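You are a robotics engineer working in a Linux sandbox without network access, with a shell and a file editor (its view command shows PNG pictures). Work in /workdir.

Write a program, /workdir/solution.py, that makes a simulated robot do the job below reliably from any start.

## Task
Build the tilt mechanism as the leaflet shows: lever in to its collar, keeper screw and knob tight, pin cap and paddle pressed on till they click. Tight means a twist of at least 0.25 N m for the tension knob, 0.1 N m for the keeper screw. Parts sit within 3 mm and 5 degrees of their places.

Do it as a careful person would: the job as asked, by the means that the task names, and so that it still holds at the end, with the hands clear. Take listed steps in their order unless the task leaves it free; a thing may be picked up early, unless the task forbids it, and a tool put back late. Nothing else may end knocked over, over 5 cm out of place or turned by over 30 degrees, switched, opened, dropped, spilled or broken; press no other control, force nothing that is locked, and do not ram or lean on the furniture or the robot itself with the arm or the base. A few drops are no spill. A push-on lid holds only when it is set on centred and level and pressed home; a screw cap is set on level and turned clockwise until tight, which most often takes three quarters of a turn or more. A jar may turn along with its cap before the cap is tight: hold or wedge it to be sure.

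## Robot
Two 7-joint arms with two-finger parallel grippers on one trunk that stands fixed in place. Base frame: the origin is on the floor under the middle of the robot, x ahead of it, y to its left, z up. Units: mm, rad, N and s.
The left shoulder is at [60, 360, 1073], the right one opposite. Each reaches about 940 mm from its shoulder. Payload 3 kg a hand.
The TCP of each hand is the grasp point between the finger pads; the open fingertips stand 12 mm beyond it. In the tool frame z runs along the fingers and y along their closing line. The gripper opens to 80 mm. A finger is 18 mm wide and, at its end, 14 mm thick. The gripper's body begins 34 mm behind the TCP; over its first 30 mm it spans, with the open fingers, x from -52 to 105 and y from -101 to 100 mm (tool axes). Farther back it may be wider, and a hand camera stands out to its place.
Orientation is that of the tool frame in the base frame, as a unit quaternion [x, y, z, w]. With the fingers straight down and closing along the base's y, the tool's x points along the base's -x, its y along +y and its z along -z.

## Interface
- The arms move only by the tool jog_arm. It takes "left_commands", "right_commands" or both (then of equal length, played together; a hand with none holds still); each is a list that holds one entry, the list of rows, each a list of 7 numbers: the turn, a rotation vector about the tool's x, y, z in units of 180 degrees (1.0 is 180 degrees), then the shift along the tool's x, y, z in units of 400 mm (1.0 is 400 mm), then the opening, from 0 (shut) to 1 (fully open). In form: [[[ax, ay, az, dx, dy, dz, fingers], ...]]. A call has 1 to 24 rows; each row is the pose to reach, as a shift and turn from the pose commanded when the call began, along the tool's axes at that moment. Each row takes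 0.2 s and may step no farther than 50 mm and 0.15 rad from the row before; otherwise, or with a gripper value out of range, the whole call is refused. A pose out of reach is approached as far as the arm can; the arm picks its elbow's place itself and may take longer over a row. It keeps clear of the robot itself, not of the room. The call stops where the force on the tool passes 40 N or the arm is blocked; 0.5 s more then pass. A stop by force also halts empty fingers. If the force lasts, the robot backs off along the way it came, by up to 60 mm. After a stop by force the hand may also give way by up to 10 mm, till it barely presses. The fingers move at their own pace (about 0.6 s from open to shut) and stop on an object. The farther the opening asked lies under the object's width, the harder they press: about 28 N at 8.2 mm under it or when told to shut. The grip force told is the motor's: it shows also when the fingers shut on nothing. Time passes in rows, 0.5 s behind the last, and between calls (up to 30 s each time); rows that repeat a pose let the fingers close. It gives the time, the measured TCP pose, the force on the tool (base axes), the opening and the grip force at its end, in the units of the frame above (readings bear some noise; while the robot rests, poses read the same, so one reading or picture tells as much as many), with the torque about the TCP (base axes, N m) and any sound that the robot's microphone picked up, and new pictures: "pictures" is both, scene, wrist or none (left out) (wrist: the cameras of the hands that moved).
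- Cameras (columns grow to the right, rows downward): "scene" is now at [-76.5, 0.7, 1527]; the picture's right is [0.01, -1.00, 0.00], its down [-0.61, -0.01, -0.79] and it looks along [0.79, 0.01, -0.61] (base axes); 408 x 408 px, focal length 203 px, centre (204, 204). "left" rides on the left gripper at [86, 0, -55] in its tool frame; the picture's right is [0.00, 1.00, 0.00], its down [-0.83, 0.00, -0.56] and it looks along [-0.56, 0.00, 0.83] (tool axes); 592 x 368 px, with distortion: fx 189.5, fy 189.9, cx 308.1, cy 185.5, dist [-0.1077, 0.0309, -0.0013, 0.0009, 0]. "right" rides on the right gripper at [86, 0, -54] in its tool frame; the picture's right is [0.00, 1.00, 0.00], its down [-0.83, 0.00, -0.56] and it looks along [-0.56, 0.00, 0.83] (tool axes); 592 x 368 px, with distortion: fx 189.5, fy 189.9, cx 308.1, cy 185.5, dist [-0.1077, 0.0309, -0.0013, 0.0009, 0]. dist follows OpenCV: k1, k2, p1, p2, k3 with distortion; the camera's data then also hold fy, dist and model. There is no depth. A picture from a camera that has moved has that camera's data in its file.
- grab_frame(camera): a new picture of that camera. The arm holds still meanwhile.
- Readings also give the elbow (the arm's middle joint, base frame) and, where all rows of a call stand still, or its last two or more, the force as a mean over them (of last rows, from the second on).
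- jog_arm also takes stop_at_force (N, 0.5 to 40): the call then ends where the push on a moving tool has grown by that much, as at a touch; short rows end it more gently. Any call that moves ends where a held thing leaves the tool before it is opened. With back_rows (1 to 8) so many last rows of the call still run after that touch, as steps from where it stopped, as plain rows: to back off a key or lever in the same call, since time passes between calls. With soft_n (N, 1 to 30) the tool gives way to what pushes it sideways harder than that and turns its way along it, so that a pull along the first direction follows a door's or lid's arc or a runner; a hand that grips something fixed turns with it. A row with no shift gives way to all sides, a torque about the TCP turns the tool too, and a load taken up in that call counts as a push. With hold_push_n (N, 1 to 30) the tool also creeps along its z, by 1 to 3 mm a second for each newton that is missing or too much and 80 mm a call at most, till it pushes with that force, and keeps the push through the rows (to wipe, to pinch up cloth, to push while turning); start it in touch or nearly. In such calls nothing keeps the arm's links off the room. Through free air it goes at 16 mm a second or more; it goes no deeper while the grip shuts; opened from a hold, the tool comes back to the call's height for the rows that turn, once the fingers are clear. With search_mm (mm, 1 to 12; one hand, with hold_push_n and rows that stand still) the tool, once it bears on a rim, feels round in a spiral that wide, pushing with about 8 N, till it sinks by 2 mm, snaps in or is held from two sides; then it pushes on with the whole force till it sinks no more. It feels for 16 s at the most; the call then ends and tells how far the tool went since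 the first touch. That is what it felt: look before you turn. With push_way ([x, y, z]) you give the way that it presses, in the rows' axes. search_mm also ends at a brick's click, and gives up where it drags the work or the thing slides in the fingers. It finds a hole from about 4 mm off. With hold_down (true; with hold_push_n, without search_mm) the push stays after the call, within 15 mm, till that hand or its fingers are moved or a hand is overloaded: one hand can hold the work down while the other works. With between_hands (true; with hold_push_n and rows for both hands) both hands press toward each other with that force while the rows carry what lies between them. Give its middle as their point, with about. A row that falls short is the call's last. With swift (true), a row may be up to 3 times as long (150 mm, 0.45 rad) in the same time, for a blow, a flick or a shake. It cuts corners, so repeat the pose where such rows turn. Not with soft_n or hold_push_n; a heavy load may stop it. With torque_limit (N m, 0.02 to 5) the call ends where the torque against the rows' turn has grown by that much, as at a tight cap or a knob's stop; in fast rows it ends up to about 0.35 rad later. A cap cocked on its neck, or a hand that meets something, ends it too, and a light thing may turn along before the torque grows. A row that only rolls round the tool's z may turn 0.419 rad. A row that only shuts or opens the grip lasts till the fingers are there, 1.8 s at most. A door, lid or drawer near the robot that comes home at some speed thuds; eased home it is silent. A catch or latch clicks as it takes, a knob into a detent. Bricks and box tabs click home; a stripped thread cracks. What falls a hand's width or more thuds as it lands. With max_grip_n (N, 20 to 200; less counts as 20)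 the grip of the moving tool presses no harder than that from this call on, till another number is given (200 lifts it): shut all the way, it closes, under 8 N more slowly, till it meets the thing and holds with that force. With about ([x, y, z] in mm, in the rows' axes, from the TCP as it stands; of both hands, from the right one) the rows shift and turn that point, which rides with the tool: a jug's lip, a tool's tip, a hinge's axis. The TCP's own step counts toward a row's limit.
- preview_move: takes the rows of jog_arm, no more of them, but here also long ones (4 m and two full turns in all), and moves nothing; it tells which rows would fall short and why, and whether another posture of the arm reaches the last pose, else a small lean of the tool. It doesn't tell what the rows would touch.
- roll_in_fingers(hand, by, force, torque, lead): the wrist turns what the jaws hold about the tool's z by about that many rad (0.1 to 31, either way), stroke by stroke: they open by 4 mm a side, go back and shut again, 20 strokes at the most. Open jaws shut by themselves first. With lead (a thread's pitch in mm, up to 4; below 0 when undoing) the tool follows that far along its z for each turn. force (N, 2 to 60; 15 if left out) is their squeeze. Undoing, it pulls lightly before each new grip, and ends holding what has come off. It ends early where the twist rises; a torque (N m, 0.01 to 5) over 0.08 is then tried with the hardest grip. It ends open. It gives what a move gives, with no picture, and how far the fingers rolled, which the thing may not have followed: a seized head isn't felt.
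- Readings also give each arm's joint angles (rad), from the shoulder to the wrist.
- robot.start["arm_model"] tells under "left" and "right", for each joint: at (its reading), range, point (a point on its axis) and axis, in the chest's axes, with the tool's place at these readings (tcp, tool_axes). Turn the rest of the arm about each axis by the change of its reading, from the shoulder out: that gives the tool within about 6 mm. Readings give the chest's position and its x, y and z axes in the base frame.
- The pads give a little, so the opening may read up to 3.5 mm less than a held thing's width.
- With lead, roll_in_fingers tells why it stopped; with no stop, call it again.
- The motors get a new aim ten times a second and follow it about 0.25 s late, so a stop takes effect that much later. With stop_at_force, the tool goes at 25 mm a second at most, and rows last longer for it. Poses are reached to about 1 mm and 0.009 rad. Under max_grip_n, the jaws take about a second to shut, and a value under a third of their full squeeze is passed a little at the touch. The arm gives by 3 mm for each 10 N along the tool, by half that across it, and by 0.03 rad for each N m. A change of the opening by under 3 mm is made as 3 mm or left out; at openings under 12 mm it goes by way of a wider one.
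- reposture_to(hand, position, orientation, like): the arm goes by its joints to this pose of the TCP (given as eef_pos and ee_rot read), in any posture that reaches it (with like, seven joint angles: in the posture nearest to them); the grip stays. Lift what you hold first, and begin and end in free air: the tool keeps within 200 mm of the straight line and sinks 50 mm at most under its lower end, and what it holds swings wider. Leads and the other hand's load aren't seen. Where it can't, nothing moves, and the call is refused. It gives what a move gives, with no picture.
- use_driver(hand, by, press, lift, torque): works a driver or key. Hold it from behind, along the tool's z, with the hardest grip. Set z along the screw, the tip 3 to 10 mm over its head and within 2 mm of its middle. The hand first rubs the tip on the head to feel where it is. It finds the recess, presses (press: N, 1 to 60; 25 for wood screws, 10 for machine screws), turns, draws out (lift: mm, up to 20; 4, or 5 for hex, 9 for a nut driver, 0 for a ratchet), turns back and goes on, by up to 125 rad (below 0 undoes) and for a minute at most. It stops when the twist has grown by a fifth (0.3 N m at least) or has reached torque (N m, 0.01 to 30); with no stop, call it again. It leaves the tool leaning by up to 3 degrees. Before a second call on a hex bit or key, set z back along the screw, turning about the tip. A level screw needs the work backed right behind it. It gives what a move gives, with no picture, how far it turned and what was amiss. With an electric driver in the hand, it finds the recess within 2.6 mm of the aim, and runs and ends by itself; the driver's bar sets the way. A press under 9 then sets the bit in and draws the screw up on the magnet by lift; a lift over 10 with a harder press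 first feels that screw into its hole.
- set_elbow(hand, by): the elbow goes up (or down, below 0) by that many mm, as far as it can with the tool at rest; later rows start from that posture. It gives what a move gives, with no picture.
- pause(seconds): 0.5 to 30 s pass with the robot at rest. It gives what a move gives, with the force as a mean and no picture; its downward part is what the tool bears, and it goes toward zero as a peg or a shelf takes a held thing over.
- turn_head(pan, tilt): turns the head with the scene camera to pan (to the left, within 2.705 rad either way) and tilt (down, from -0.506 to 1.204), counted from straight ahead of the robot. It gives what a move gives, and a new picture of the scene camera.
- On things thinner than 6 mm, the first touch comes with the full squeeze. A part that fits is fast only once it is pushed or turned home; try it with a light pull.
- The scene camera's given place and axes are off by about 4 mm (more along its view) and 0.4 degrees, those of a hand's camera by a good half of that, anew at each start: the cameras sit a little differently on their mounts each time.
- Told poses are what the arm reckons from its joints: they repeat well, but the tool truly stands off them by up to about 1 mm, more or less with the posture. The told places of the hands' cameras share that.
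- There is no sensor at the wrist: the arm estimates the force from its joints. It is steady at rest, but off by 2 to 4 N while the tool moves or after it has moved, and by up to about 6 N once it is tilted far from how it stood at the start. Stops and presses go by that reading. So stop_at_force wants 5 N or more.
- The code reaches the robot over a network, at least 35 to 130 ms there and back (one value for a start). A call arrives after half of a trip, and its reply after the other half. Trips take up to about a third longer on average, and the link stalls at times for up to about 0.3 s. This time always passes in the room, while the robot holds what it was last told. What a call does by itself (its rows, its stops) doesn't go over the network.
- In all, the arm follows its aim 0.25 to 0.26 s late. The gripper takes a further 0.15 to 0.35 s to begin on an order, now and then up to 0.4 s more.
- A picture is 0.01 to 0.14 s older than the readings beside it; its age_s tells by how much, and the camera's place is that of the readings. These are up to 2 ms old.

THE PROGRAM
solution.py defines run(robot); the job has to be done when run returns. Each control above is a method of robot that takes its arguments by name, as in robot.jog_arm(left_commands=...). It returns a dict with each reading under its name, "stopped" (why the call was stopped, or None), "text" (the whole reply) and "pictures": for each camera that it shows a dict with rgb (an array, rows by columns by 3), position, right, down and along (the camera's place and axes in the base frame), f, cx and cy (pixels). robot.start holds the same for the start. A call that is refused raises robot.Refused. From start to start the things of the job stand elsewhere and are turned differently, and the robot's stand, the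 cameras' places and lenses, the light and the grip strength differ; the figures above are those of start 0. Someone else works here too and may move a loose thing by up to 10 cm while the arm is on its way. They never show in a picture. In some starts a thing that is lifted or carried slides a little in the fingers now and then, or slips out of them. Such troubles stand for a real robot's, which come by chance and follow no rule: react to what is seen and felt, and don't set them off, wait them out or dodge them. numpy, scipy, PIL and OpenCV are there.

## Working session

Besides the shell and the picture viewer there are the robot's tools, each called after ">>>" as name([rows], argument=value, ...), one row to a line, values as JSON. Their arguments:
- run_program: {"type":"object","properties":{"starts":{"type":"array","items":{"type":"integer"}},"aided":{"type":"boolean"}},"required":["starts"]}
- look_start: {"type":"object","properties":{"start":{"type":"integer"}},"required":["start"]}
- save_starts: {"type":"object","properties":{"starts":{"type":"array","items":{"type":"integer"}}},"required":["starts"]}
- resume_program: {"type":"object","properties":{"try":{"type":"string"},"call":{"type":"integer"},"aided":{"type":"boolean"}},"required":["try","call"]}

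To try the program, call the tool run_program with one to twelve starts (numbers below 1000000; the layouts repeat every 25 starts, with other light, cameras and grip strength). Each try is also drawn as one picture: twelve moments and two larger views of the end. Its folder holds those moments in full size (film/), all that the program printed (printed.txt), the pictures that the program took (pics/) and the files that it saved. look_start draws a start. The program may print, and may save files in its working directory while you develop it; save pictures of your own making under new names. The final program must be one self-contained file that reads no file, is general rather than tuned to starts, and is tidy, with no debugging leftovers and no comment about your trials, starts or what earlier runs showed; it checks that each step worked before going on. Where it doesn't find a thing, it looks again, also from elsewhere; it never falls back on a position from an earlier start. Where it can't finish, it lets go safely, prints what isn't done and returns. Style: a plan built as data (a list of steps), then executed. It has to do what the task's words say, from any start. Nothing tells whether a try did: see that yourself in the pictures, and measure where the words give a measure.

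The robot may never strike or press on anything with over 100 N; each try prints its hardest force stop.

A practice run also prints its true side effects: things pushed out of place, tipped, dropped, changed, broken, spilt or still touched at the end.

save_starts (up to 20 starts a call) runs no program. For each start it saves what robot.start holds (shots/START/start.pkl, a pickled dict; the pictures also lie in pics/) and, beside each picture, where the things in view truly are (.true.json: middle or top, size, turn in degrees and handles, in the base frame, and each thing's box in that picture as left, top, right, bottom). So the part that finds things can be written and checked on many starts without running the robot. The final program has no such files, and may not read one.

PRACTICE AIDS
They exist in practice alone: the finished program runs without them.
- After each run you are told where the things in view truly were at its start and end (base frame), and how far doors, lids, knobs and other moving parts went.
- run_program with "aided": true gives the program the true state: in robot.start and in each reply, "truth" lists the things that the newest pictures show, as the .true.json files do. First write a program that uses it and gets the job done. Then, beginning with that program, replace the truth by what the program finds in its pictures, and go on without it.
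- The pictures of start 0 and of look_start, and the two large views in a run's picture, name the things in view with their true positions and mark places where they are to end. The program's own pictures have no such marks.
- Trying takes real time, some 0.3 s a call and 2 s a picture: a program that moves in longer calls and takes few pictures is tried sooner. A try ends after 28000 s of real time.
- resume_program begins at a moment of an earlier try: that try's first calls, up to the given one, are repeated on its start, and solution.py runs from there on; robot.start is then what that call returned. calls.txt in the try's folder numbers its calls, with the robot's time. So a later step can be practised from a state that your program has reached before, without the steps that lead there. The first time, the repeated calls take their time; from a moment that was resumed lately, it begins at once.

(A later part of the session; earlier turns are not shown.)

```bash
cd /workdir && cat src/a_geometry.py src/b_models.py src/b_parts.py
```

```text
"""Builds the chair tilt mechanism of the leaflet with two arms and their hand cameras.

Every part has a small solid model. The models are found in the pictures by their edges, they tell the
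planner where a hand has room, and they give each part's seat on the plate. The job itself is the list
PLAN at the end of this file. Lengths are in mm, angles in degrees unless named otherwise; poses are 4 x 4.
"""
import copy
import itertools
import re
from dataclasses import dataclass, field, replace
from functools import cached_property

import cv2
import numpy as np
from scipy.spatial import cKDTree
from scipy.spatial.transform import Rotation


class Trouble(Exception):
    """Something did not go as planned; the step may be tried again."""


# ---------------------------------------------------------------- poses

X, Y, Z = np.eye(3)


def norm(v):
    return np.linalg.norm(v, axis=-1)


def unit(v):
    v = np.asarray(v, float)
    return v / np.maximum(norm(v), 1e-9)[..., None]


def shift(*v):
    pose = np.eye(4)
    pose[:3, 3] = np.ravel(v)
    return pose


def turn(axis, degrees):
    pose = np.eye(4)
    pose[:3, :3] = cv2.Rodrigues(unit(axis) * np.radians(degrees))[0]
    return pose


def twist(v):
    """The pose that shifts by v[:3] and turns by the rotation vector v[3:]."""
    return shift(v[:3]) @ turn(v[3:], norm(v[3:]))


def rigid(rotation, origin):
    """A pose from a rotation matrix that may have been rounded."""
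    pose = shift(origin)
    pose[:3, :3] = Rotation.from_matrix(rotation).as_matrix()
    return pose


def inv(pose):
    out = np.eye(4)
    out[:3, :3] = pose[:3, :3].T
    out[:3, 3] = -pose[:3, 3] @ pose[:3, :3]
    return out


def apply(pose, points):
    return np.asarray(points, float) @ pose[:3, :3].T + pose[:3, 3]


def rotvec(pose):
    return Rotation.from_matrix(pose[..., :3, :3]).as_rotvec(degrees=True)


def apart(a, b):
    """How far two poses differ; a degree counts as 1 mm."""
    return max(norm(a[:3, 3] - b[:3, 3]), norm(rotvec(inv(a) @ b)))


def heading(pose):
    return np.degrees(np.arctan2(pose[1, 0], pose[0, 0]))


def angle(a, b):
    return np.degrees(np.arccos(np.clip((unit(a) * unit(b)).sum(-1), -1, 1)))


def swing(a, b):
    """The least turn that takes direction a to direction b."""
    axis = np.cross(a, b)
    return turn(axis if norm(axis) > 1e-9 else frame(a)[:3, 0], angle(a, b))


def frame(z, origin=(0, 0, 0)):
    """A pose whose z axis is the given direction and whose y axis is level."""
    z = unit(z)
    y = unit(np.cross(Z, z)) if abs(z[2]) < 0.9999 else Y
    pose = shift(origin)
    pose[:3, :3] = np.column_stack([np.cross(y, z), y, z])
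    return pose


def about(pose, point, rotation):
    return shift(point) @ rotation @ shift(-np.asarray(point)) @ pose


def blend(a, b, share):
    v = rotvec(inv(a) @ b)
    pose = a @ turn(v, norm(v) * share)
    pose[:3, 3] = a[:3, 3] + share * (b[:3, 3] - a[:3, 3])
    return pose


DOWN = turn(Y, 180)


# ---------------------------------------------------------------- solid models

class Shape:
    """A union of convex solids, with the edges that a camera can see and a cloud of surface points."""

    def __init__(self, step=3.0):
        self.step = step
        self.solids, self.rods = [], []
        self.points = self.tangents = self.cloud = self.corners = np.zeros((0, 3))

    @property
    def middle(self):
        return (self.corners.min(0) + self.corners.max(0)) / 2

    @property
    def size(self):
        return np.ptp(self.corners, axis=0)

    def between(self, low, high):
        return self.cloud[(self.cloud[:, 2] >= low) & (self.cloud[:, 2] <= high)]

    def _edge(self, points, tangents):
        self.points = np.vstack([self.points, points])
        self.tangents = np.vstack([self.tangents, np.broadcast_to(tangents, np.shape(points))])
        return self

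    def line(self, a, b):
        a, b = np.array(a, float), np.array(b, float)
        n = int(norm(b - a) / self.step + 0.4)
        return self._edge(a + (b - a) * ((np.arange(n) + 0.5) / max(n, 1))[:, None], unit(b - a))

    def loop(self, corners):
        for i in range(len(corners)):
            self.line(corners[i - 1], corners[i])
        return self

    def ring(self, centre, axis, radius):
        u, v = frame(axis)[:3, :2].T
        n = max(12, int(2 * np.pi * radius / self.step) // 4 * 4)
        t = np.arange(n)[:, None] * 2 * np.pi / n
        return self._edge(centre + radius * (u * np.cos(t) + v * np.sin(t)), v * np.cos(t) - u * np.sin(t))

    def _solid(self, low, high, normals):
        """Adds the convex solid between two matching outlines."""
        corners = np.vstack([low, high])
        self.solids.append((normals, (corners @ normals.T).max(0)))
        self.corners = np.vstack([self.corners, corners])
        spans = lambda a, b, gap: np.linspace(a, b, int(np.max(norm(b - a)) / gap) + 2)
        rims = [np.vstack([spans(c[i - 1], c[i], 4)[1:] for i in range(len(c))]) for c in (low, high)]
        if len(rims[0]) != len(rims[1]):
            rims = [low, high]
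        caps = [spans(r[::2], r.mean(0) + 0 * r[::2], 8).reshape(-1, 3) for r in rims]
        walls = [spans(low, high, 4).reshape(-1, 3), spans(rims[0][::2], rims[1][::2], 8).reshape(-1, 3)]
        cloud = np.vstack([self.cloud, *rims, *walls, *caps])
        self.cloud = cloud[np.sort(np.unique(np.round(cloud / 3), axis=0, return_index=True)[1])]

    def prism(self, outline, low, high, axes=(0, 1, 2), edges=True):
        basis = np.eye(3)[list(axes)]
        a, b = (np.c_[np.array(outline, float), np.full(len(outline), h)] @ basis for h in (low, high))
        sides = unit(np.cross(np.roll(a, -1, 0) - a, basis[2]))
        sides *= np.sign(((a - a.mean(0)) * sides).sum(1))[:, None]
        self._solid(a, b, np.vstack([sides, basis[2], -basis[2]]))
        if edges:
            self.loop(a).loop(b)
            for p, q in zip(a, b):
                self.line(p, q)
        return self

    def box(self, x, y, z, edges=True):
        return self.prism([(x[0], y[0]), (x[1], y[0]), (x[1], y[1]), (x[0], y[1])], *z, edges=edges)

    def rod(self, low, high, radius, top=None, at=(0, 0), rims=(True, True), edges=True):
        """A cylinder or cone along z."""
        top = radius if top is None else top
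        a, b = np.array([*at, low], float), np.array([*at, high], float)
        t = np.arange(16)[:, None] * np.pi / 8
        out = X * np.cos(t) + Y * np.sin(t)
        sides = unit(np.c_[out[:, :2], np.full(16, (radius - top) / (high - low))])
        self._solid(a + out * radius, b + out * top, np.vstack([sides, Z, -Z]))
        if edges:
            self.rods.append((a, b, radius, top))
            for wanted, centre, r in zip(rims, (a, b), (radius, top)):
                if wanted:
                    self.ring(centre, Z, r)
        return self

    def turned(self, *profile):
        """A solid of revolution about z through the given (height, radius) pairs."""
        profile = [(profile[0][0], 0), *profile, (profile[-1][0], 0)]
        for before, (z0, r0), (z1, r1), after in zip(profile, profile[1:], profile[2:], profile[3:]):
            if z1 > z0:
                self.rod(z0, z1, r0, r1, rims=(before[0] == z0 and before[1] < r0, after[0] == z1 and after[1] < r1))
        return self

    def edges(self, eye):
        """The edge points and their tangents that are seen from eye."""
        points, tangents = [self.points], [self.tangents]
        for a, b, r0, r1 in self.rods:
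            n = int((b[2] - a[2]) / self.step + 0.4)
            toward = (eye - a) * (1, 1, 0)
            c = min(r0 / max(norm(toward), 1e-6), 1)
            share = ((np.arange(n) + 0.5) / max(n, 1))[:, None]
            for side in (1, -1):
                out = unit(toward) * c + side * np.cross(Z, unit(toward)) * np.sqrt(1 - c * c)
                points.append(a + (b - a) * share + out * (r0 + (r1 - r0) * share))
                tangents.append(np.tile(unit(b - a + out * (r1 - r0)), (n, 1)))
        points, tangents = np.vstack(points), np.vstack(tangents)
        seen = ~self.hides(points, eye, -0.2)
        return points[seen], tangents[seen]

    def hides(self, points, eye, grow):
        """Which points have a part of the shape between them and the eye."""
        def crosses(normals, offsets, points):
            rate = normals @ (eye - points).T
            t = ((offsets + grow)[:, None] - normals @ points.T) / np.where(np.abs(rate) < 1e-9, 1e-9, rate)
            return np.where(rate <= -1e-9, t, 0).max(0, initial=0) < np.where(rate > -1e-9, t, 1).min(0, initial=1)

        if not self.solids:
            return np.zeros(len(points), bool)
        hidden = crosses(np.vstack([np.eye(3), -np.eye(3)]), np.r_[self.corners.max(0), -self.corners.min(0)], points)
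        if hidden.any():
            hidden[hidden] = np.any([crosses(*solid, points[hidden]) for solid in self.solids], 0)
        return hidden

    def distance(self, points):
        """A lower bound of each point's distance from the shape, negative inside."""
        return np.min([(normals @ points.T - offsets[:, None]).max(0) for normals, offsets in self.solids], 0)


def plate_shape():
    """x runs toward the stud, y to the side of the pin's head, z up from the foot."""
    s = Shape(4).box((-125, 125), (-88, 88), (0, 18)).box((-112.5, 112.5), (-58.4, 45.1), (18, 20.8), edges=False)
    half = [(83.7, 45.1), (83.7, 80.3), (112.5, 80.3), (112.5, -80.3), (83.7, -80.3), (83.7, -58.4)]
    s.loop([(x, y, 20.5) for x, y in half + [(-x, y) for x, y in half[::-1]]])
    for side in (1, -1):
        s.prism([(-98.2, 20.5), (39.7, 20.5), (39.7, 32), (21.7, 65), (-62.5, 65), (-98.2, 28)],
                *sorted((30.2 * side, 33 * side)), axes=(0, 2, 1))
        for y in (30.2 * side, 33 * side):
            s.ring((PIVOT[0], y, PIVOT[1]), Y, 4.6).ring((LEVER_HOLE[0], y, LEVER_HOLE[1]), Y, 4.3)
        s.ring((98.4, 67.2 * side, 23), Z, 6.6).ring((-98.4, 67.2 * side, 23), Z, 6.6)
    s.rod(20.5, 31.3, 3.1, at=(PEG, 0)).rod(20.5, 82, 3.8, at=(STUD, 0))
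    for y in ((-57.6, -54.2), (-36.8, -33.3)):
        s.box((-87.3, -63.4), y, (55.7, 58))
    return s.box((-87.3, -63.4), (-57.6, -33.3), (20.5, 55.7)).ring((*SCREW_HOLE, 55.7), Z, 2.7)


def housing_shape():
    s = Shape(3).box((-75, 8.4), (-28.8, 28.8), (0, 50.7)).box((8.4, 74.8), (-24.4, 24.4), (0, 3.6))
    s.rod(50.7, 77.2, 19.5, at=(SOCKET, 0)).ring((SOCKET, 0, 77.2), Z, 15.2).ring((51.2, 0, 5.5), Z, 10.3)
    for y in (-28.8, 28.8):
        s.ring((-9.4, y, 22.3), Y, 4.3).ring((-61.5, y, 31), Y, 4.3)
    return s


def keeper_shape():
    s = Shape(2).box((-26.2, -0.9), (-7.6, 7.6), (18, 40.3)).box((-0.9, 25.9), (-7.6, 7.6), (18, 20.5))
    s.box((-26.2, -18.5), (-7.6, 7.6), (0, 18)).box((-9.2, -0.9), (-7.6, 7.6), (0, 18))
    return s.ring((15.9, 0, 20.5), Z, 3)


def paddle_shape():
    outline = [(-9, 24), (9, 24), (21.3, 41), (21.3, 70.5), (15, 77), (-15, 77), (-21.3, 70.5), (-21.3, 41)]
    return Shape(3).prism(outline, -7.7, 7.7, axes=(1, 2, 0)).rod(0, 24, 7.5)


def gripper_shape(opening):
    """In the tool's frame; all but the fingers is drawn a little too large."""
    s = Shape().prism([(-21, -32), (21, -32), (34, -72), (34, -122), (-34, -122), (-34, -72)], -106, 106, (0, 2, 1), False)
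    for side in (1, -1):
        y = lambda d: side * (opening / 2 + d)
        s.box((-9.2, 9.2), sorted((y(0), y(14))), (-5, 12.4), False)
        s.prism([(y(8), -5), (y(14), -5), (y(26), -24), (y(26), -34), (y(10), -34)], -10.5, 10.5, (1, 2, 0), False)
    s.box((-55, -25), (-27, 27), (-86, -34), False).box((20, 78), (-83, -20), (-150, -103), False)
    s.prism([(73, -56), (93, -42), (117, -66), (100, -86), (30, -104), (30, -83)], -22, 22, (0, 2, 1), False)
    return s.rod(-290, -100, 50, edges=False)


def board_shape():
    """The parts board with its cradles and its label; z is 0 on its top."""
    s = Shape(10).loop([(-175, -450, 0), (175, -450, 0), (175, 450, 0), (-175, 450, 0)])
    for x, half, places, top in ((-134, 10, (295, 340), 15), (-139, 10, (-110, -265), 15),
                                 (-78, 21, (-155,), 30), (-78, 31, (-243, -310), 30)):
        for y in places:
            s.box((x - half, x + half), (y - 6, y + 6), (0, top), False)
    s.box((-155, -125), (-395, -365), (0, 16), False).rod(0, 7, 10, at=(-5, 325), edges=False)
    return s.box((-174, -154), (314, 444), (-2, -1), False)


def surroundings_shape():
    """The room that the leaflet and the cloth take up behind the board."""
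    s = Shape().prism([(190, -9), (400, -9), (400, 300), (365, 300)], -230, 230, (0, 2, 1), False)
    return s.box((60, 300), (480, 700), (-9, 80), False)


def pad_marks(opening):
    """The edges between the dark pads and the fingers, as the hand's own camera sees them."""
    s = Shape(1.5)
    for side in (1, -1):
        inner, outer = side * (opening / 2 + 2), side * (opening / 2 + 9)
        s.line((9.6, inner, 8), (9.6, outer, 8)).line((9.6, outer, 7), (9.6, outer, -4.8))
        s.line((8.6, outer, -5.85), (-8.6, outer, -5.85)).line((-9.6, outer - side, -5.85), (-9.6, inner + side, -5.85))
    return s


# Places on the plate and in the housing.
PEG, STUD, SOCKET = -20.3, 65.4, -35.5
PIVOT, LEVER_HOLE, SCREW_HOLE = (5.8, 43), (-46.2, 52), (-75.3, -45.5)

# Round parts have their z along their axis and their origin at the end that goes in first.
SHAPES = {
    "board": board_shape(),
    "surroundings": surroundings_shape(),
    "plate": plate_shape(),
    "stop": Shape(2).rod(0, 14, 11).ring((0, 0, 14), Z, 4.3),
    "housing": housing_shape(),
    "pin": Shape(2).turned((0, 2.3), (4, 3.9), (78, 3.9), (78, 7.9), (91.5, 7.9)),
    "cap": Shape(1.5).turned((0, 8.4), (15.2, 8.4), (16.7, 7)),
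    "spring": Shape(2.5).rod(0, 39.2, 17).ring((0, 0, 39.2), Z, 13.1),
    "sleeve": Shape(3).rod(0, 37, 23).ring((0, 0, 37), Z, 18.5),
    "washer": Shape(2).rod(0, 4.8, 17.1).ring((0, 0, 4.8), Z, 5.3),
    "knob": Shape(3).turned((0, 16), (4, 16), (4, 24.3), (9, 26.7), (37, 26.7), (42, 24.3)),
    "lever": Shape(3).turned((0, 2.4), (5, 3.8), (74, 3.8), (74, 8.7), (77.3, 8.7), (77.3, 3.8), (220, 3.8)),
    "keeper": keeper_shape(),
    "screw": Shape(1).turned((0, 2.35), (11.7, 2.35), (11.7, 4.8), (14.5, 4.8), (15.6, 3.7)),
    "paddle": paddle_shape(),
    "gas lift": Shape(4).turned((0, 12), (25, 13.9), (85, 13.9), (85, 24.4), (200, 24.4)),
    "screwdriver": Shape(3).turned((0, 1.2), (4, 2.3), (103.5, 2.3), (103.5, 10.3), (107.5, 12.7), (126.5, 12.5), (152, 16),
                                   (195.5, 16.8), (204, 10)).ring((0, 0, 126.5), Z, 12.6).ring((0, 0, 191.5), Z, 16.8),
}

SHAPES["screwdriver"].corners[:, 0] *= 0.8  # its handle is flatter than it is wide

SEATS = {
    "stop": shift(PEG, 0, 21),
    "housing": shift(14.8, 0, 21),
    "pin": frame(Y, (PIVOT[0], -45, PIVOT[1])),
    "cap": frame(-Y, (PIVOT[0], -33.3, PIVOT[1])),
    "spring": shift(STUD, 0, 25),
    "sleeve": shift(STUD, 0, 25),
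    "washer": shift(STUD, 0, 65),
    "knob": shift(STUD, 0, 70),
    "lever": frame(-Y, (LEVER_HOLE[0], 41, LEVER_HOLE[1])),
    "keeper": shift(SCREW_HOLE[0] + 15.9, SCREW_HOLE[1], 37.7) @ turn(Z, 180),
    "screw": shift(*SCREW_HOLE, 46.5),
    "paddle": frame(-Y, (LEVER_HOLE[0], -157.3, LEVER_HOLE[1])),
    "gas lift": shift(14.8 + SOCKET, 0, 72),
}

BOARD, TABLE = 749.0, 740.0
WORK = shift(-70, 55, 0) @ turn(Z, -10)  # the place on the board where both hands reach all round the plate


# ---------------------------------------------------------------- the parts: how they look, lie, are held and go in

@dataclass(eq=False)
class Grip:
    pose: np.ndarray  # the tool in the part's frame
    width: float
    cost: float = 0
    rough: bool = False  # good only for moving the part to a better place
    doubt: float = 0  # how much narrower than width the part may turn out between the fingers
    play: float = 12  # how much wider the fingers stand as they come down
    squeeze: float = 0  # the opening asked to hold the part


@dataclass
class Part:
    hand: str
    paints: list  # colours, each with the range of z that has it
    rests: list  # how it may lie: the slope of its z and its spin about it; the proper way comes first
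    spin: float  # it is the same when turned about its z by this much
    grips: list
    way: list = ()  # the shifts from its seat through which it goes in
    home: float = 3  # how far short of the way's last point it may stop
    plain: float = 0.3  # the least share of its edges that shows when it is in its seat
    cradle: np.ndarray = None  # where the board keeps it
    pace: float = 2  # its step into the seat, in mm a row
    push: float = 9  # the force at which it counts as held up on its way in

    @cached_property
    def turns(self):
        return np.array([turn(Z, degrees) for degrees in np.arange(0, 360, self.spin)])


def grips(z, width, pitches, spins=(0,), at=(0, 0), x=0, back=0, cost=0, **kind):
    """Grips across a part at the height z, the first pitch and spin being the best. Pitch 0 is from its top."""
    return [Grip(shift(*at, z) @ turn(Z, spin) @ turn(Y, pitch) @ DOWN @ shift(x, 0, -back), width,
                 cost + 0.7 * i + 0.1 * j, **kind) for i, pitch in enumerate(pitches) for j, spin in enumerate(spins)]


def any_way(name, closing, width, centres, backs=(9,), xs=(0,)):
    """Rough grips from all round a closing line; of each kind of value the first is the best."""
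    hand, cloud = gripper_shape(width + 7), SHAPES[name].cloud
    found = [Grip(shift(centre) @ swing(Y, sign * unit(closing)) @ turn(Y, pitch) @ DOWN @ shift(x, 0, -back), width, 7 + i + j + k, True, 2, 7)
             for (i, centre), (j, back), (k, x) in itertools.product(*map(enumerate, (centres, backs, xs)))
             for sign in (1, -1)[:1 + (PARTS[name].spin == 360)] for pitch in range(0, 360, 15)]
    return [grip for grip in found if hand.distance(apply(inv(grip.pose), cloud)).min() > 1]


def along(*heights):
    return np.outer(heights, Z)


def straight(start, end=0):
    return [(0, 0, start), (0, 0, end)]


def lowest(name, pose):
    return apply(pose, SHAPES[name].corners)[:, 2].min()


def grounded(name, pose, height):
    return shift(0, 0, height - lowest(name, pose)) @ pose


def resting(name, slope, spin):
    """The pose of a part that lies on a floor at the origin."""
    pose = turn(Y, 90 - slope) @ turn(Z, spin)
    return grounded(name, shift(-apply(pose, SHAPES[name].middle)) @ pose, 0)


DRIVER = "screwdriver"
UPRIGHT, LYING, INVERTED, SIDES = (90, 0), (0, 0), (-90, 0), [(0, 90), (0, -90), (0, 180)]
DARK, GREY = [("dark", 0, 999)], [("grey", 0, 999)]
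TUMBLED = (45, -45, 60, -60, 90, -90, 135, -135)

# In the order in which they are looked for: what is easy to tell comes first.
PARTS = {
    "plate": Part("left", [("dark", 19, 21)], [UPRIGHT], 360,
                  grips(55, 66, (0, -12, 12, -24, 24), (0, 180), at=(-5, 0))),
    "gas lift": Part("right", [("grey", 0, 85), ("dark", 85, 200)], [LYING], 7.5,
                     grips(128, 49, (90, -90)), straight(36), 8, cradle=frame(-Y, (-78, -140, 28))),
    "housing": Part("left", DARK, [UPRIGHT, *SIDES, INVERTED, (-49, 0), (-38, 180)], 360,
                    grips(66, 39, (0,), (90, 270, 75, 105, 255, 285), at=(SOCKET, 0))
                    + grips(68, 39, (-15, -28, 15), (90, 270), at=(SOCKET, 0), cost=1)
                    + grips(68, 39, (0, -15, -28), (45, 135, 225, 315, 0, 180), at=(SOCKET, 0), cost=2, rough=True)
                    + grips(69, 39, TUMBLED[:4], (90, 270), at=(SOCKET, 0), cost=4), straight(68), plain=0.17),
    DRIVER: Part("right", [("red", 104, 126), ("dark", 126, 192)], [(4, 0)], 7.5,
                 grips(149, 33, (-107, -100), back=8)),
    "paddle": Part("right", DARK, [LYING, (0, 90)], 180,
                   grips(12, 15, (90, 75), (0, 5, -5, 7, -7), back=9)
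                   + grips(55, 42.6, (90, -90, 75, -75), back=8, cost=2, rough=True), straight(30), 12, 0.2),
    "lever": Part("right", DARK, [(-2, 0)], 7.5, grips(118, 7.6, (90, 75), back=6.5) + grips(118, 7.6, (90, -90), back=9.5, cost=2),
                  straight(86), 2, 0.4, cradle=frame(-Y, (-139, -80, 14))),
    "pin": Part("left", GREY, [(3, 0)], 15, grips(85, 15.8, (-50, -60, -70), x=-5.7, back=8.7)
                + grips(50, 7.8, (-90, 90), back=8, cost=2, rough=True), straight(90), 4, 0.35, cradle=frame(Y, (-134, 275.3, 14))),
    "washer": Part("left", GREY, [UPRIGHT], 15, grips(11, 34.2, (0,)) + grips(13.4, 34.2, (0,), cost=2), straight(24), 6,
                   cradle=shift(-5, 325, 7)),
    "stop": Part("left", [("red", 0, 99)], [UPRIGHT, LYING], 7.5,
                 grips(15, 22, (0,), squeeze=19.5) + grips(16.3, 22, (-15, -28, 15), cost=1, rough=True, squeeze=19.5)
                 + grips(7, 22, (60, -60, 90), back=7, cost=3, rough=True, squeeze=19.5), straight(50), 8),
    "cap": Part("right", [("orange", 0, 99)], [UPRIGHT, LYING, INVERTED], 15,
                grips(17, 16.8, (-28,)) + grips(16.5, 16.8, (0, -15, 15), cost=1, rough=True)
                + grips(11, 16.8, (-75, -60), back=9, cost=3) + grips(9, 16.8, (60, 90), back=9, cost=4, rough=True)
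                + grips(-0.3, 16.8, (152, -152, 160, -160), cost=4, rough=True), straight(22), 6, 0.36),
    "keeper": Part("right", GREY, [UPRIGHT, *SIDES, INVERTED, (56, 0), (-54, 0)], 360,
                   grips(38, 25.3, (-10, -20, -30), (-90,), at=(-13.5, 0)) + grips(38, 25.3, (10, 20), (90,), at=(-13.5, 0), cost=2)
                   + grips(36, 15.2, (0, -20, 20), (0, 180), at=(-13.5, 0), cost=2, rough=True)
                   + grips(33, 25.3, (-60, 60, -90, 90), (-90, 90), at=(-13.5, 0), back=9, cost=4, rough=True),
                   [(0, 1.5, 26), (0, 1.5, 9), (0, 0, 6), (0, 0, 0)], 2.6, 0.4, pace=1.2),
    "sleeve": Part("left", GREY, [UPRIGHT, LYING], 15,
                   grips(36, 46, (0, -15, -28, 15)) + grips(26, 46, TUMBLED, back=6, cost=3), straight(64), 8),
    "spring": Part("left", GREY, [UPRIGHT, LYING], 15,
                   grips(36, 34, (0, -15, -28, 15)) + grips(28, 34, TUMBLED, back=4, cost=3), straight(64), 2.5),
    "knob": Part("left", DARK, [UPRIGHT, LYING, INVERTED], 15,
                 grips(32, 52.5, (0,), doubt=2) + grips(34, 52.5, (-15, -28, 15), cost=1, rough=True, doubt=2)
                 + grips(28, 52.5, TUMBLED, back=7, cost=3, rough=True, doubt=2), straight(20, 10), 2.5, 0.13),
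    "screw": Part("right", [("speck", 0, 99)], [(14, 0), INVERTED], 15,
                  grips(13.4, 9.6, (76,), x=5.5, back=8.3)
                  + [grip for x in (0, 5, -5) for grip in grips(5, 4.7, (155, 180, 205), x=x, back=6.5, cost=2 + abs(x), rough=True)],
                  [(0.5, 0, 17), (0.5, 0, 10), (0, 0, 7.5)], 2, pace=0.8, push=6),
}

# For parts that have fallen awkwardly: the closing line, the width, and where the pads may lie.
ASIDE = (0, 5, -5)
for part_name, *pinch in [
        ("gas lift", Y, 49, along(124, 108, 140), (2, 8)),
        ("housing", Y, 57.6, [(-30, 0, 30), (-30, 0, 14), (-30, 0, 42), (-55, 0, 30), (-6, 0, 30)], (2, 10)),
        ("housing", X, 39, [(SOCKET, 0, 68)], (4, 9)),
        ("housing", Z, 50.7, [(-4, 0, 25.3), (-4, 18, 25.3), (-4, -18, 25.3)], (4,)),
        (DRIVER, Y, 33, along(149, 175, 125), (8, 3)),
        ("paddle", Y, 15, along(12)),
        ("paddle", Y, 42.6, along(55)),
        ("paddle", X, 15.4, along(55, 68, 12), (2, 10)),
        ("lever", Y, 7.6, along(118, 95, 145, 60, 170, 35), (9.5,), ASIDE),
        ("pin", Y, 7.8, along(60, 40, 20), (9.5,), ASIDE),
        ("pin", Y, 15.8, along(85), (9,), ASIDE),
        ("stop", Y, 22, along(7, 11), (9,), ASIDE),
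        ("cap", Y, 16.8, along(9, 13, 4), (9,), ASIDE),
        ("keeper", Y, 15.2, [(-13.5, 0, 30)], (4, 10), ASIDE),
        ("keeper", X, 25.3, [(-13.5, 0, 33)], (9,), ASIDE),
        ("sleeve", Y, 46, along(26, 10), (4, 9)),
        ("spring", Y, 34, along(28, 11), (4, 9)),
        ("knob", Y, 52.5, along(28, 14), (4, 9)),
        ("screw", Y, 9.6, along(13.4), (9.6,), ASIDE)]:
    PARTS[part_name].grips += any_way(part_name, *pinch)
```

```bash
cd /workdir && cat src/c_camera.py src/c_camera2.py
```

```text
# ---------------------------------------------------------------- pictures and edge fitting

def camera_pose(picture):
    return rigid(np.column_stack([picture["right"], picture["down"], picture["along"]]), picture["position"])


class Shot:
    """One picture of a hand's camera, with where it was taken from."""

    def __init__(self, picture, hand):
        self.rgb = np.asarray(picture["rgb"], np.float32)
        self.smooth = cv2.GaussianBlur(self.rgb, (0, 0), 0.6)
        self.focal = np.array([picture["f"], picture["fy"]])
        self.centre = np.array([picture["cx"], picture["cy"]])
        self.dist = np.array(picture["dist"], float)
        self.told, self.hand, self.tool, self.opening = camera_pose(picture), hand, hand.pose, hand.opening
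        self.blockers = [(hand.shape(), hand.pose)]

    @property
    def camera(self):
        return self.told @ twist(self.hand.mount)

    @cached_property
    def tone(self):
        return cv2.GaussianBlur(np.log(self.rgb.mean(2) + 15), (0, 0), 1)

    @cached_property
    def grain(self):
        """The cosine and sine of twice the direction of the short edges, fading where they are faint."""
        x, y = (cv2.Sobel(np.log(self.smooth + 15), -1, *order, scale=1 / 8) for order in ((1, 0), (0, 1)))
        grain = np.dstack([(y * y - x * x).mean(2), -2 * (x * y).mean(2)]) / ((x * x + y * y).mean(2, keepdims=True) + 0.03 ** 2)
        half = np.arctan2(grain[..., 1], grain[..., 0]) / 2
        pixels, along = np.indices(half.shape[::-1]).T, np.dstack([np.cos(half), np.sin(half)])
        goes_on = np.min([(self.sample(grain, pixels + k * along) * unit(grain)).sum(2) for k in (-15, 15)], 0)
        return np.float32(grain * ramp(goes_on, 0.3, 0.1)[..., None])

    def _distort(self, x, y):
        k1, k2, p1, p2, k3 = self.dist
        r2 = np.minimum(x * x + y * y, 5)
        k = 1 + r2 * (k1 + r2 * (k2 + r2 * k3))
        return np.stack([x * k + 2 * p1 * x * y + p2 * (r2 + 2 * x * x), y * k + p1 * (r2 + 2 * y * y) + 2 * p2 * x * y], -1)

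    def project(self, points):
        c = apply(inv(self.camera), points)
        depth = np.maximum(c[..., 2], 1e-3)
        return self._distort(c[..., 0] / depth, c[..., 1] / depth) * self.focal + self.centre

    def rays(self, pixels):
        goal = (np.asarray(pixels, float) - self.centre) / self.focal
        xy = goal.copy()
        for _ in range(12):
            xy += goal - self._distort(xy[..., 0], xy[..., 1])
        return unit(np.concatenate([xy, np.ones_like(xy[..., :1])], -1) @ self.camera[:3, :3].T)

    def sees(self, points, blockers=(), margin=1.2):
        """Which points lie inside the picture and behind none of the blockers."""
        u, v = self.project(points).T
        seen = (u > 4) & (v > 4) & (u < self.rgb.shape[1] - 5) & (v < self.rgb.shape[0] - 5)
        eye = self.camera[:3, 3]
        for shape, pose in [*self.blockers, *blockers]:
            if seen.any():
                back = inv(pose)
                solids = shape if shape is not self.blockers[0][0] else shape.front
                seen[seen] = ~solids.hides(apply(back, points[seen]), apply(back, eye), margin)
        return seen

    def sample(self, image, pixels, method=cv2.INTER_LINEAR):
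        grid = np.asarray(pixels, np.float32).reshape(-1, 2)
        rows = -(-len(grid) // 4096)
        padded = np.resize(grid, (rows, min(len(grid), 4096), 2))
        values = cv2.remap(image, padded[..., 0], padded[..., 1], method, borderMode=cv2.BORDER_REPLICATE)
        return values.reshape(-1, *image.shape[2:])[:len(grid)].reshape(*np.shape(pixels)[:-1], *image.shape[2:])

    def outline(self, shape, pose, blockers=(), everything=False):
        """The model's visible edge points, their pixels and the edges' normals in the picture."""
        points, tangents = shape.edges(apply(inv(pose), self.camera[:3, 3]))
        points, tangents = apply(pose, points), tangents @ pose[:3, :3].T
        if not everything:
            seen = self.sees(points, blockers)
            points, tangents = points[seen], tangents[seen]
        pixels = self.project(points)
        along = unit(self.project(points + 0.1 * tangents) - pixels)
        return points, pixels, along[:, ::-1] * (-1, 1)

    def along_edges(self, shape, pose, moves):
        """How many of the model's edge points have an edge of their direction, for each move in the picture."""
        eye = apply(inv(pose), self.camera[:3, 3])
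        points, tangents = shape.edges(eye)
        pixels = self.project(apply(pose, points))
        x, y = unit(self.project(apply(pose, points + 0.1 * tangents)) - pixels).T
        wanted = np.c_[x * x - y * y, 2 * x * y] * norm(np.cross(tangents, unit(eye)))[:, None]
        return (self.sample(self.grain, pixels + moves) * wanted).sum((-1, -2))

    def match(self, shape, pose, reach, blockers=(), everything=False):
        """Looks across each model edge for the picture's edge.

        Returns the points, the pixels that each moves across its edge per mm, the edge's offset and its weight.
        """
        points, pixels, normals = self.outline(shape, pose, blockers, everything)
        if not len(points):
            return points, points, np.zeros(0), np.zeros(0)
        steps = np.arange(-reach - 1, reach + 1.01, 0.5)
        across = pixels[:, None] + normals[:, None] * steps[:, None]
        along = (normals[:, ::-1] * (1, -1))[:, None]
        profile = sum(self.sample(self.smooth, across + k * along, cv2.INTER_CUBIC) for k in (-1, 0, 1)) / 3
        slope, steps = norm(profile[:, 2:] - profile[:, :-2]), steps[1:-1]
        middle = slope[:, 1:-1]
        peaks = (middle > slope[:, :-2]) & (middle >= slope[:, 2:])
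        merit = peaks * np.sqrt(middle) * np.exp(-0.85 * (steps[1:-1] / reach) ** 2)
        i, j = np.arange(len(points)), merit.argmax(1) + 1
        a, b, c = slope[i, j - 1], slope[i, j], slope[i, j + 1]
        offsets = steps[j] + np.clip(0.25 * (a - c) / np.minimum(a - 2 * b + c, -1e-6), -0.5, 0.5)
        gains = np.stack([((self.project(points + 0.1 * axis) - pixels) * normals).sum(1) * 10 for axis in np.eye(3)], 1)
        return points, gains, offsets, np.clip((b - 5) / 20, 0, 1) * peaks.any(1)


def leverage(points, gains, axes):
    """Pixels per mm of shift and per degree of turn about the axes of a pose."""
    turning = np.cross(points - axes[:3, 3], gains) * np.pi / 180
    return np.hstack([gains @ axes[:3, :3], turning @ axes[:3, :3]])


def robust_step(jacobian, offsets, weights, slack, so_far, reach):
    """A least-squares step that disregards outliers and is drawn back by the slack."""
    prior, step = 1 / np.maximum(np.asarray(slack, float), 1e-4) ** 2, np.zeros(len(slack))
    for width in (0.6, 0.4, 0.3, 0.25, 0.25):
        w = weights / (1 + ((offsets - jacobian @ step) / (max(reach, 1.6) * width)) ** 2) ** 2
        step = np.linalg.solve(jacobian.T @ (jacobian * w[:, None]) + np.diag(prior), jacobian.T @ (w * offsets) - prior * so_far)
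    return step


@dataclass
class Fit:
    pose: np.ndarray
    support: float  # the share of the visible edge that the pictures confirm
    count: int


def fit(shape, pose, shots, slack, reaches=(4, 3, 2, 1.5), blockers=(), axes=None):
    """Moves a model onto its edges in the shots. slack: how far it may shift along and turn about the axes."""
    axes = shift(apply(pose, shape.corners.mean(0))) if axes is None else axes
    delta, now = np.zeros(6), pose
    for reach in reaches:
        points, gains, offsets, weights = map(np.concatenate, zip(*(s.match(shape, now, reach, blockers) for s in shots)))
        jacobian = leverage(points, gains, axes @ shift(delta[:3]))
        step = robust_step(jacobian, offsets, weights, slack, delta, reach)
        delta = delta + step
        now = axes @ twist(delta) @ inv(axes) @ pose
    support = (weights * np.exp(-((offsets - jacobian @ step) / 0.7) ** 2)).sum() / max(len(weights), 1)
    return Fit(rigid(now[:3, :3], now[:3, 3]), support, len(weights))


def find_pads(hand, shots):
    """A first value of how the camera sits on its mount, from where the dark pads show."""
    grid = np.arange(-5, 5.1, 0.5)
    trials = np.array([(x, y, z) for z in np.arange(-4.5, 4.6, 1.5) for x in grid for y in grid])
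    merit = np.zeros(len(trials))
    hand.mount = np.zeros(6)
    for shot in shots:
        points, pixels, normals = shot.outline(pad_marks(shot.opening), shot.tool, everything=True)
        middles = np.outer(np.sign(apply(inv(shot.tool), points)[:, 1]), (0, shot.opening / 2 + 4, 0)) + Z
        normals = normals * np.sign(((pixels - shot.project(apply(shot.tool, middles))) * normals).sum(1))[:, None]
        moved = shot.project(points - (trials @ shot.camera[:3, :3].T)[:, None])
        merit += np.tanh(2 * (shot.sample(shot.tone, moved + normals) - shot.sample(shot.tone, moved - normals))).mean(1)
    hand.mount[:3] = trials[merit.argmax()]


def calibrate(hand, shots, plate=None):
    """Refines the camera's mount from the pads and, if given, from the plate, whose refined pose is returned."""
    slack, delta = np.array([2, 2, 2, 0.25, 0.25, 0.25, 5, 5, 5, 0.05, 0.05, 2]), np.zeros(6)
    for reach in (2.5, 2, 1.5, 1.5):
        blocks = []
        for shot in shots:
            points, gains, offsets, weights = shot.match(pad_marks(shot.opening), shot.tool, reach, everything=True)
            blocks.append((np.c_[-leverage(points, gains, shot.camera), 0 * gains, 0 * gains], offsets, weights * 8 / len(shots)))
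            if plate is not None:
                now = plate @ twist(delta)
                points, gains, offsets, weights = shot.match(SHAPES["plate"], now, reach)
                blocks.append((np.c_[-leverage(points, gains, shot.camera), leverage(points, gains, now)], offsets, weights * 0.3))
        step = robust_step(*map(np.concatenate, zip(*blocks)), slack, np.r_[hand.mount, delta], reach)
        hand.mount, delta = hand.mount + step[:6], delta + step[6:]
    return None if plate is None else plate @ twist(delta)


# ---------------------------------------------------------------- finding things

CELL = 2.5


def ramp(value, low, high):
    return np.clip((value - low) / (high - low), 0, 1)


def cells(low, high):
    return np.stack(np.meshgrid(np.arange(low[0], high[0], CELL), np.arange(low[1], high[1], CELL), indexing="ij"), -1)


def beyond(board, points):
    """How far the points lie outside the board's outline."""
    return (np.abs(apply(inv(board), points)[..., :2]) - (175, 450)).max(-1)


def floor(board, points, margin=0):
    """The height of the board or the table under the points."""
    return np.where(beyond(board, points) < margin, BOARD, TABLE)


def gleam(shot, pose, moves):
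    """How much brighter the head of a lying screw shows than what is next to it, for each move in the picture."""
    if abs(pose[2, 2]) > 0.9:
        return 5
    spots = np.array([(-4.8, 0, 13.2), (-2.3, 0, 9), (-2, 4.2, 13.4), (-2, -4.2, 13.4)])
    tones = shot.sample(shot.tone, shot.project(apply(frame(pose[:3, 2], pose[:3, 3]), spots)) + moves)
    return 10 * np.tanh(3 * (tones[..., 0] - tones[..., 1:].max(-1)))


class Evidence:
    """The colours in some shots, leaving out the pixels that known things explain."""

    def __init__(self, shots, board=None, blockers=()):
        self.shots, self.board, self.blockers, self.layers = shots, board, blockers, {}

    def colours(self, shot, colour):
        """For each pixel how much it looks like the colour, measured against the board's wood, and if it counts."""
        height, width = shot.rgb.shape[:2]
        spread = lambda values: cv2.resize(np.float32(values).reshape(height // 4, width // 4), (width, height))
        eye, rays = shot.camera[:3, 3], shot.rays(np.mgrid[1.5:width:4, 1.5:height:4].T.reshape(-1, 2))
        counts = shot.sees(eye + 1000 * rays, self.blockers, 3)
        red, green, blue = np.moveaxis(np.log((shot.smooth + 10) / (shot.hand.wood + 10)), 2, 0)
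        if colour == "wood":
            return np.dstack([ramp(red - blue, -0.3, -0.15) * ramp(green, -0.9, -0.6), spread(counts) ** 2])
        behind = eye + rays * (TABLE - eye[2]) / np.minimum(rays[:, 2:], -0.01)
        table = spread((apply(inv(self.board), behind)[:, :2] > (-218, -595)).all(1)) * (blue - red < 0.75)
        behind = eye + rays * (BOARD - eye[2]) / np.minimum(rays[:, 2:], -0.01)
        bare = np.uint8(np.where((table > 0.5) | (colour == "speck"), shot.rgb[..., 2], shot.hand.wood[2]))
        around = np.log((cv2.medianBlur(bare, 17 if colour == "speck" else 125) + 10.0) / (shot.hand.wood[2] + 10))
        on_board = spread(beyond(self.board, behind)) < -3
        grey = ramp(blue - red, 0.05, 0.22) * np.maximum(on_board, ramp(around - blue, 0.1, 0.3))
        plain = ramp(green - red, -0.3, -0.1)
        like = {"grey": np.maximum(grey, ramp(-green, 0.6, 1)) * plain,
                "dark": np.maximum(grey * ramp(-green, 0, 0.3), ramp(-green, 0.5, 0.9)) * plain,
                "speck": np.maximum(grey * on_board, ramp(np.abs(around - blue), 0.05, 0.25)) * ramp(green - red, -0.08, -0.02),
                "red": ramp(red + blue - 2 * green, 0.3, 0.6),
                "orange": ramp(red - blue, 0.25, 0.55) * ramp(green - blue, 0, 0.15)}[colour]
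        return np.dstack([like, spread(counts) ** 2 * table])

    def agreement(self, colour, points):
        """How much the shots agree that the points have the colour; near shots count most."""
        if colour not in self.layers:
            self.layers[colour] = [np.float32(self.colours(shot, colour)) for shot in self.shots]
        total = weights = 0
        for shot, layers in zip(self.shots, self.layers[colour]):
            values = shot.sample(layers, shot.project(points))
            weight = values[..., 1] * (300 / np.maximum(norm(points - shot.camera[:3, 3]), 200)) ** 3
            total, weights = total + weight * values[..., 0], weights + weight
        return np.float32(total / (weights + 0.15))

    def painted(self, name, pose):
        """How well the inside of a part at this pose has the part's colours."""
        shares = []
        for colour, low, high in PARTS[name].paints:
            points = SHAPES[name].between(low, high)
            shares.append(self.agreement(colour, apply(pose, 0.8 * points + 0.2 * points.mean(0))).mean())
        return np.mean(shares)

    def candidates(self, name, rest, ground, count):
        """The likeliest poses of a part that rests in the given way somewhere on the ground."""
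        shape = SHAPES[name]
        radius = (norm(apply(rest, shape.corners)[:, :2]).max() // CELL + 4) * CELL
        around = cells((-radius, -radius), (radius + 1, radius + 1))
        headings = np.zeros(1) if PARTS[name].spin < 180 and abs(rest[2, 2]) > 0.99 else np.arange(0, 360, 7.5 if radius > 70 else 20)
        slices = []
        for colour, low, high in PARTS[name].paints:
            heights = apply(rest, shape.between(low, high))[:, 2]
            for share in (0.03, 0.48, 0.95) if np.ptp(heights) > 12 and abs(rest[2, 2]) > 0.9 else (0.48,):
                height = heights.min() + share * np.ptp(heights)
                points = np.dstack([around, around[..., :1] * 0 + height]).reshape(-1, 3)
                slices.append((self.agreement(colour, ground + height * Z) ** 2, points, low, high))
        scores = np.zeros((len(headings), *ground.shape[:2]), np.float32)
        for score, yaw in zip(scores, headings):
            local = [(apply(inv(turn(Z, yaw) @ rest), points), low, high) for _, points, low, high in slices]
            away = np.array([np.max([shape.distance(p), low - p[:, 2], p[:, 2] - high], 0) for p, low, high in local])
            inside, halo = away < 0.3, (away > 2) & (away < 7)
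            for (seen, *_), kernel in zip(slices, inside / inside.sum() - 0.7 * halo / halo.sum()):
                score += cv2.filter2D(seen, -1, np.float32(kernel).reshape(around.shape[:2]), borderType=cv2.BORDER_CONSTANT)
        index = np.indices(scores.shape, sparse=True)
        for _ in range(count):
            k, i, j = np.unravel_index(scores.argmax(), scores.shape)
            yield shift(ground[i, j]) @ turn(Z, headings[k]) @ rest
            alike = np.abs((headings - headings[k] + 180) % 360 - 180) < 50
            scores[alike[index[0]] & (np.hypot(index[1] - i, index[2] - j) * CELL < max(0.55 * radius, 10))] = -9

    def weigh(self, name, found):
        """Lets a fit's support count the part's colours too."""
        found.support *= ramp(self.painted(name, found.pose), -0.1, 0.6) * ramp(found.count, 0, 30)
        return found

    def nearest(self, point, count):
        return sorted(self.shots, key=lambda s: norm(s.camera[:3, 3] - point) + 999 * ~s.sees(point[None], self.blockers)[0])[:count]

    def scan_screw(self, centre, radius, poses):
        """The screw is too small and shiny to be drawn onto its edges, so its poses are tried all around the centre."""
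        ground = centre + np.moveaxis(np.mgrid[-radius:radius + 1, -radius:radius + 1, :1], 0, -1)[:, :, 0]
        ground[..., 2] = floor(self.board, ground)
        origin, shots = ground.mean((0, 1)), self.nearest(centre, 3)
        scores = np.zeros((len(poses), *ground.shape[:2]), np.float32)
        for shot in shots:
            moves = (shot.project(ground + 4 * Z) - shot.project(origin + 4 * Z))[:, :, None]
            for score, pose in zip(scores, shift(origin) @ poses):
                own = np.float32(shot.along_edges(SHAPES["screw"], pose, moves) + gleam(shot, pose, moves))
                score += cv2.GaussianBlur(own + cv2.dilate(own, None), (0, 0), 0.6) / 2 / len(shots)
        k, i, j = np.unravel_index(scores.argmax(), scores.shape)
        best = shift(ground[i, j]) @ poses[k]
        room = min(shape.distance(apply(inv(pose), ground[i, j][None] + 4 * Z))[0] for shape, pose in self.blockers)
        return Fit(best, scores.max() / 60 * ramp(self.painted("screw", best), 0, 0.25) * ramp(room, -20, 14), 0)

    def refit(self, name, pose):
        """Fits a part that should be very near the pose."""
        middle = apply(pose, SHAPES[name].middle)
        if name == "screw":
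            return self.scan_screw(middle, 3, [grounded(name, shift(-middle) @ pose, 0)])
        return self.weigh(name, fit(SHAPES[name], pose, self.shots, (2, 2, 0.1, 0.1, 0.1, 2), blockers=self.blockers))

    def examine(self, name, pose):
        """Fits a part near the pose; at the board's edge it may lean."""
        shape, middle = SHAPES[name], apply(pose, SHAPES[name].middle)
        if name == "screw":
            lying = [turn(Z, yaw) @ resting(name, *PARTS[name].rests[0]) for yaw in range(0, 360, 15)]
            return self.scan_screw(middle, 8, lying + [resting(name, *INVERTED)])
        outside = beyond(self.board, apply(pose, shape.corners))
        poses, slack = [pose], (4, 4, 0.5, 0.3, 0.3, 8)
        if outside.min() < 2 and outside.max() > -2 and shape.size.max() < 100:
            out = unit([beyond(self.board, middle + axis) - beyond(self.board, middle) for axis in np.eye(3)])
            edge = (middle - out * beyond(self.board, middle)) * (1, 1, 0) + BOARD * Z
            poses.append(about(grounded(name, pose, BOARD), edge, turn(np.cross(Z, out), 19)))
            slack = (4, 4, 3, 8, 8, 8)
        reaches = (6, 4, 3, 2, 1.5) if shape.size.max() > 30 else (3, 2, 1.5, 1.5)
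        fits = [fit(shape, pose, self.nearest(middle, 4), slack, reaches, self.blockers) for pose in poses]
        return self.weigh(name, max(fits, key=lambda f: f.support))

    def search(self, name, centre, radius):
        """The best places of a part within the radius of the centre, best first; a fallen part needs more support."""
        part, (x, y) = PARTS[name], self.board[:2, 3]
        low, high = np.maximum(centre[:2] - radius, (x - 225, y - 580)), np.minimum(centre[:2] + radius, (x + 195, y + 800))
        xy = cells(np.minimum(low, high - 20), np.maximum(high, low + 20))
        ground = np.dstack([xy, floor(self.board, np.dstack([xy, xy[..., :1]]))])
        fits = [] if part.cradle is None else [self.examine(name, self.board @ part.cradle)]
        if not fits or fits[0].support < 0.4:
            for rest in part.rests:
                fallen = rest != part.rests[0] and name != "screw"
                if not fallen or max(found.support for found in fits) < 0.33:
                    poses = self.candidates(name, resting(name, *rest), ground, 12 if name == "screw" else 6)
                    found = [self.examine(name, pose) for pose in poses]
                    fits += [replace(f, support=f.support * (0.75 if fallen else 1)) for f in found]
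        return sorted(fits, key=lambda f: -f.support)


def find_ring(shot, face, bright, dark):
    """Looks on a face, within 3 mm of its origin, for a bright and a dark circle of these radii: the contrast and the centre."""
    spots = np.moveaxis(np.mgrid[-3:3.1:0.25, -3:3.1:0.25, :1], 0, -1).reshape(-1, 1, 3)
    circle = np.array([turn(Z, degrees)[:3, 0] for degrees in range(0, 360, 15)])
    tones = [shot.sample(shot.tone, shot.project(apply(face, spots + radius * circle))) for radius in (bright, dark)]
    contrast = np.sort(tones[0] - tones[1])[:, :len(circle) // 2].mean(1)
    return contrast.max(), spots[contrast.argmax(), 0]


def find_tip(shot, length):
    """The tip of the held screwdriver in the tool's frame, or None: the dark spot in which its shiny shaft ends."""
    tone = shot.smooth.mean(2)
    dark = cv2.GaussianBlur(np.log((cv2.medianBlur(np.uint8(tone), 15) + np.float32(15.5)) / (tone + 15)), (0, 0), 0.6)
    tips = np.array(list(itertools.product(np.arange(-25, 25, 0.25), np.arange(-15, 15, 0.25), [length])))
    at = lambda share, side=0: shot.sample(dark, shot.project(apply(shot.tool, tips * share + side * Y)), cv2.INTER_CUBIC)
    shaft = np.mean([np.minimum(at(share), 0.08) for share in np.arange(0.7, 0.96, 0.03)], 0)
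    merit = at(0.99) + shaft - np.maximum(at(1.06), 0) - (at(0.99, 4.5) + at(0.99, -4.5)) / 2
    return tips[merit.argmax()] if merit.max() > 0.17 else None


def find_board(shots):
    xy = cells((450, -750), (1070, 850))
    ground = np.dstack([xy, np.full(xy.shape[:2], BOARD)])
    wood = Evidence(shots).agreement("wood", ground)
    best = cv2.blur(wood, (int(900 / CELL), int(350 / CELL)), borderType=cv2.BORDER_CONSTANT).argmax()
    pose = shift(ground.reshape(-1, 3)[best])
    return fit(SHAPES["board"], pose, shots, (8, 8, 0, 0, 0, 2), (8, 6, 4, 3, 2, 1.5), axes=pose)
```

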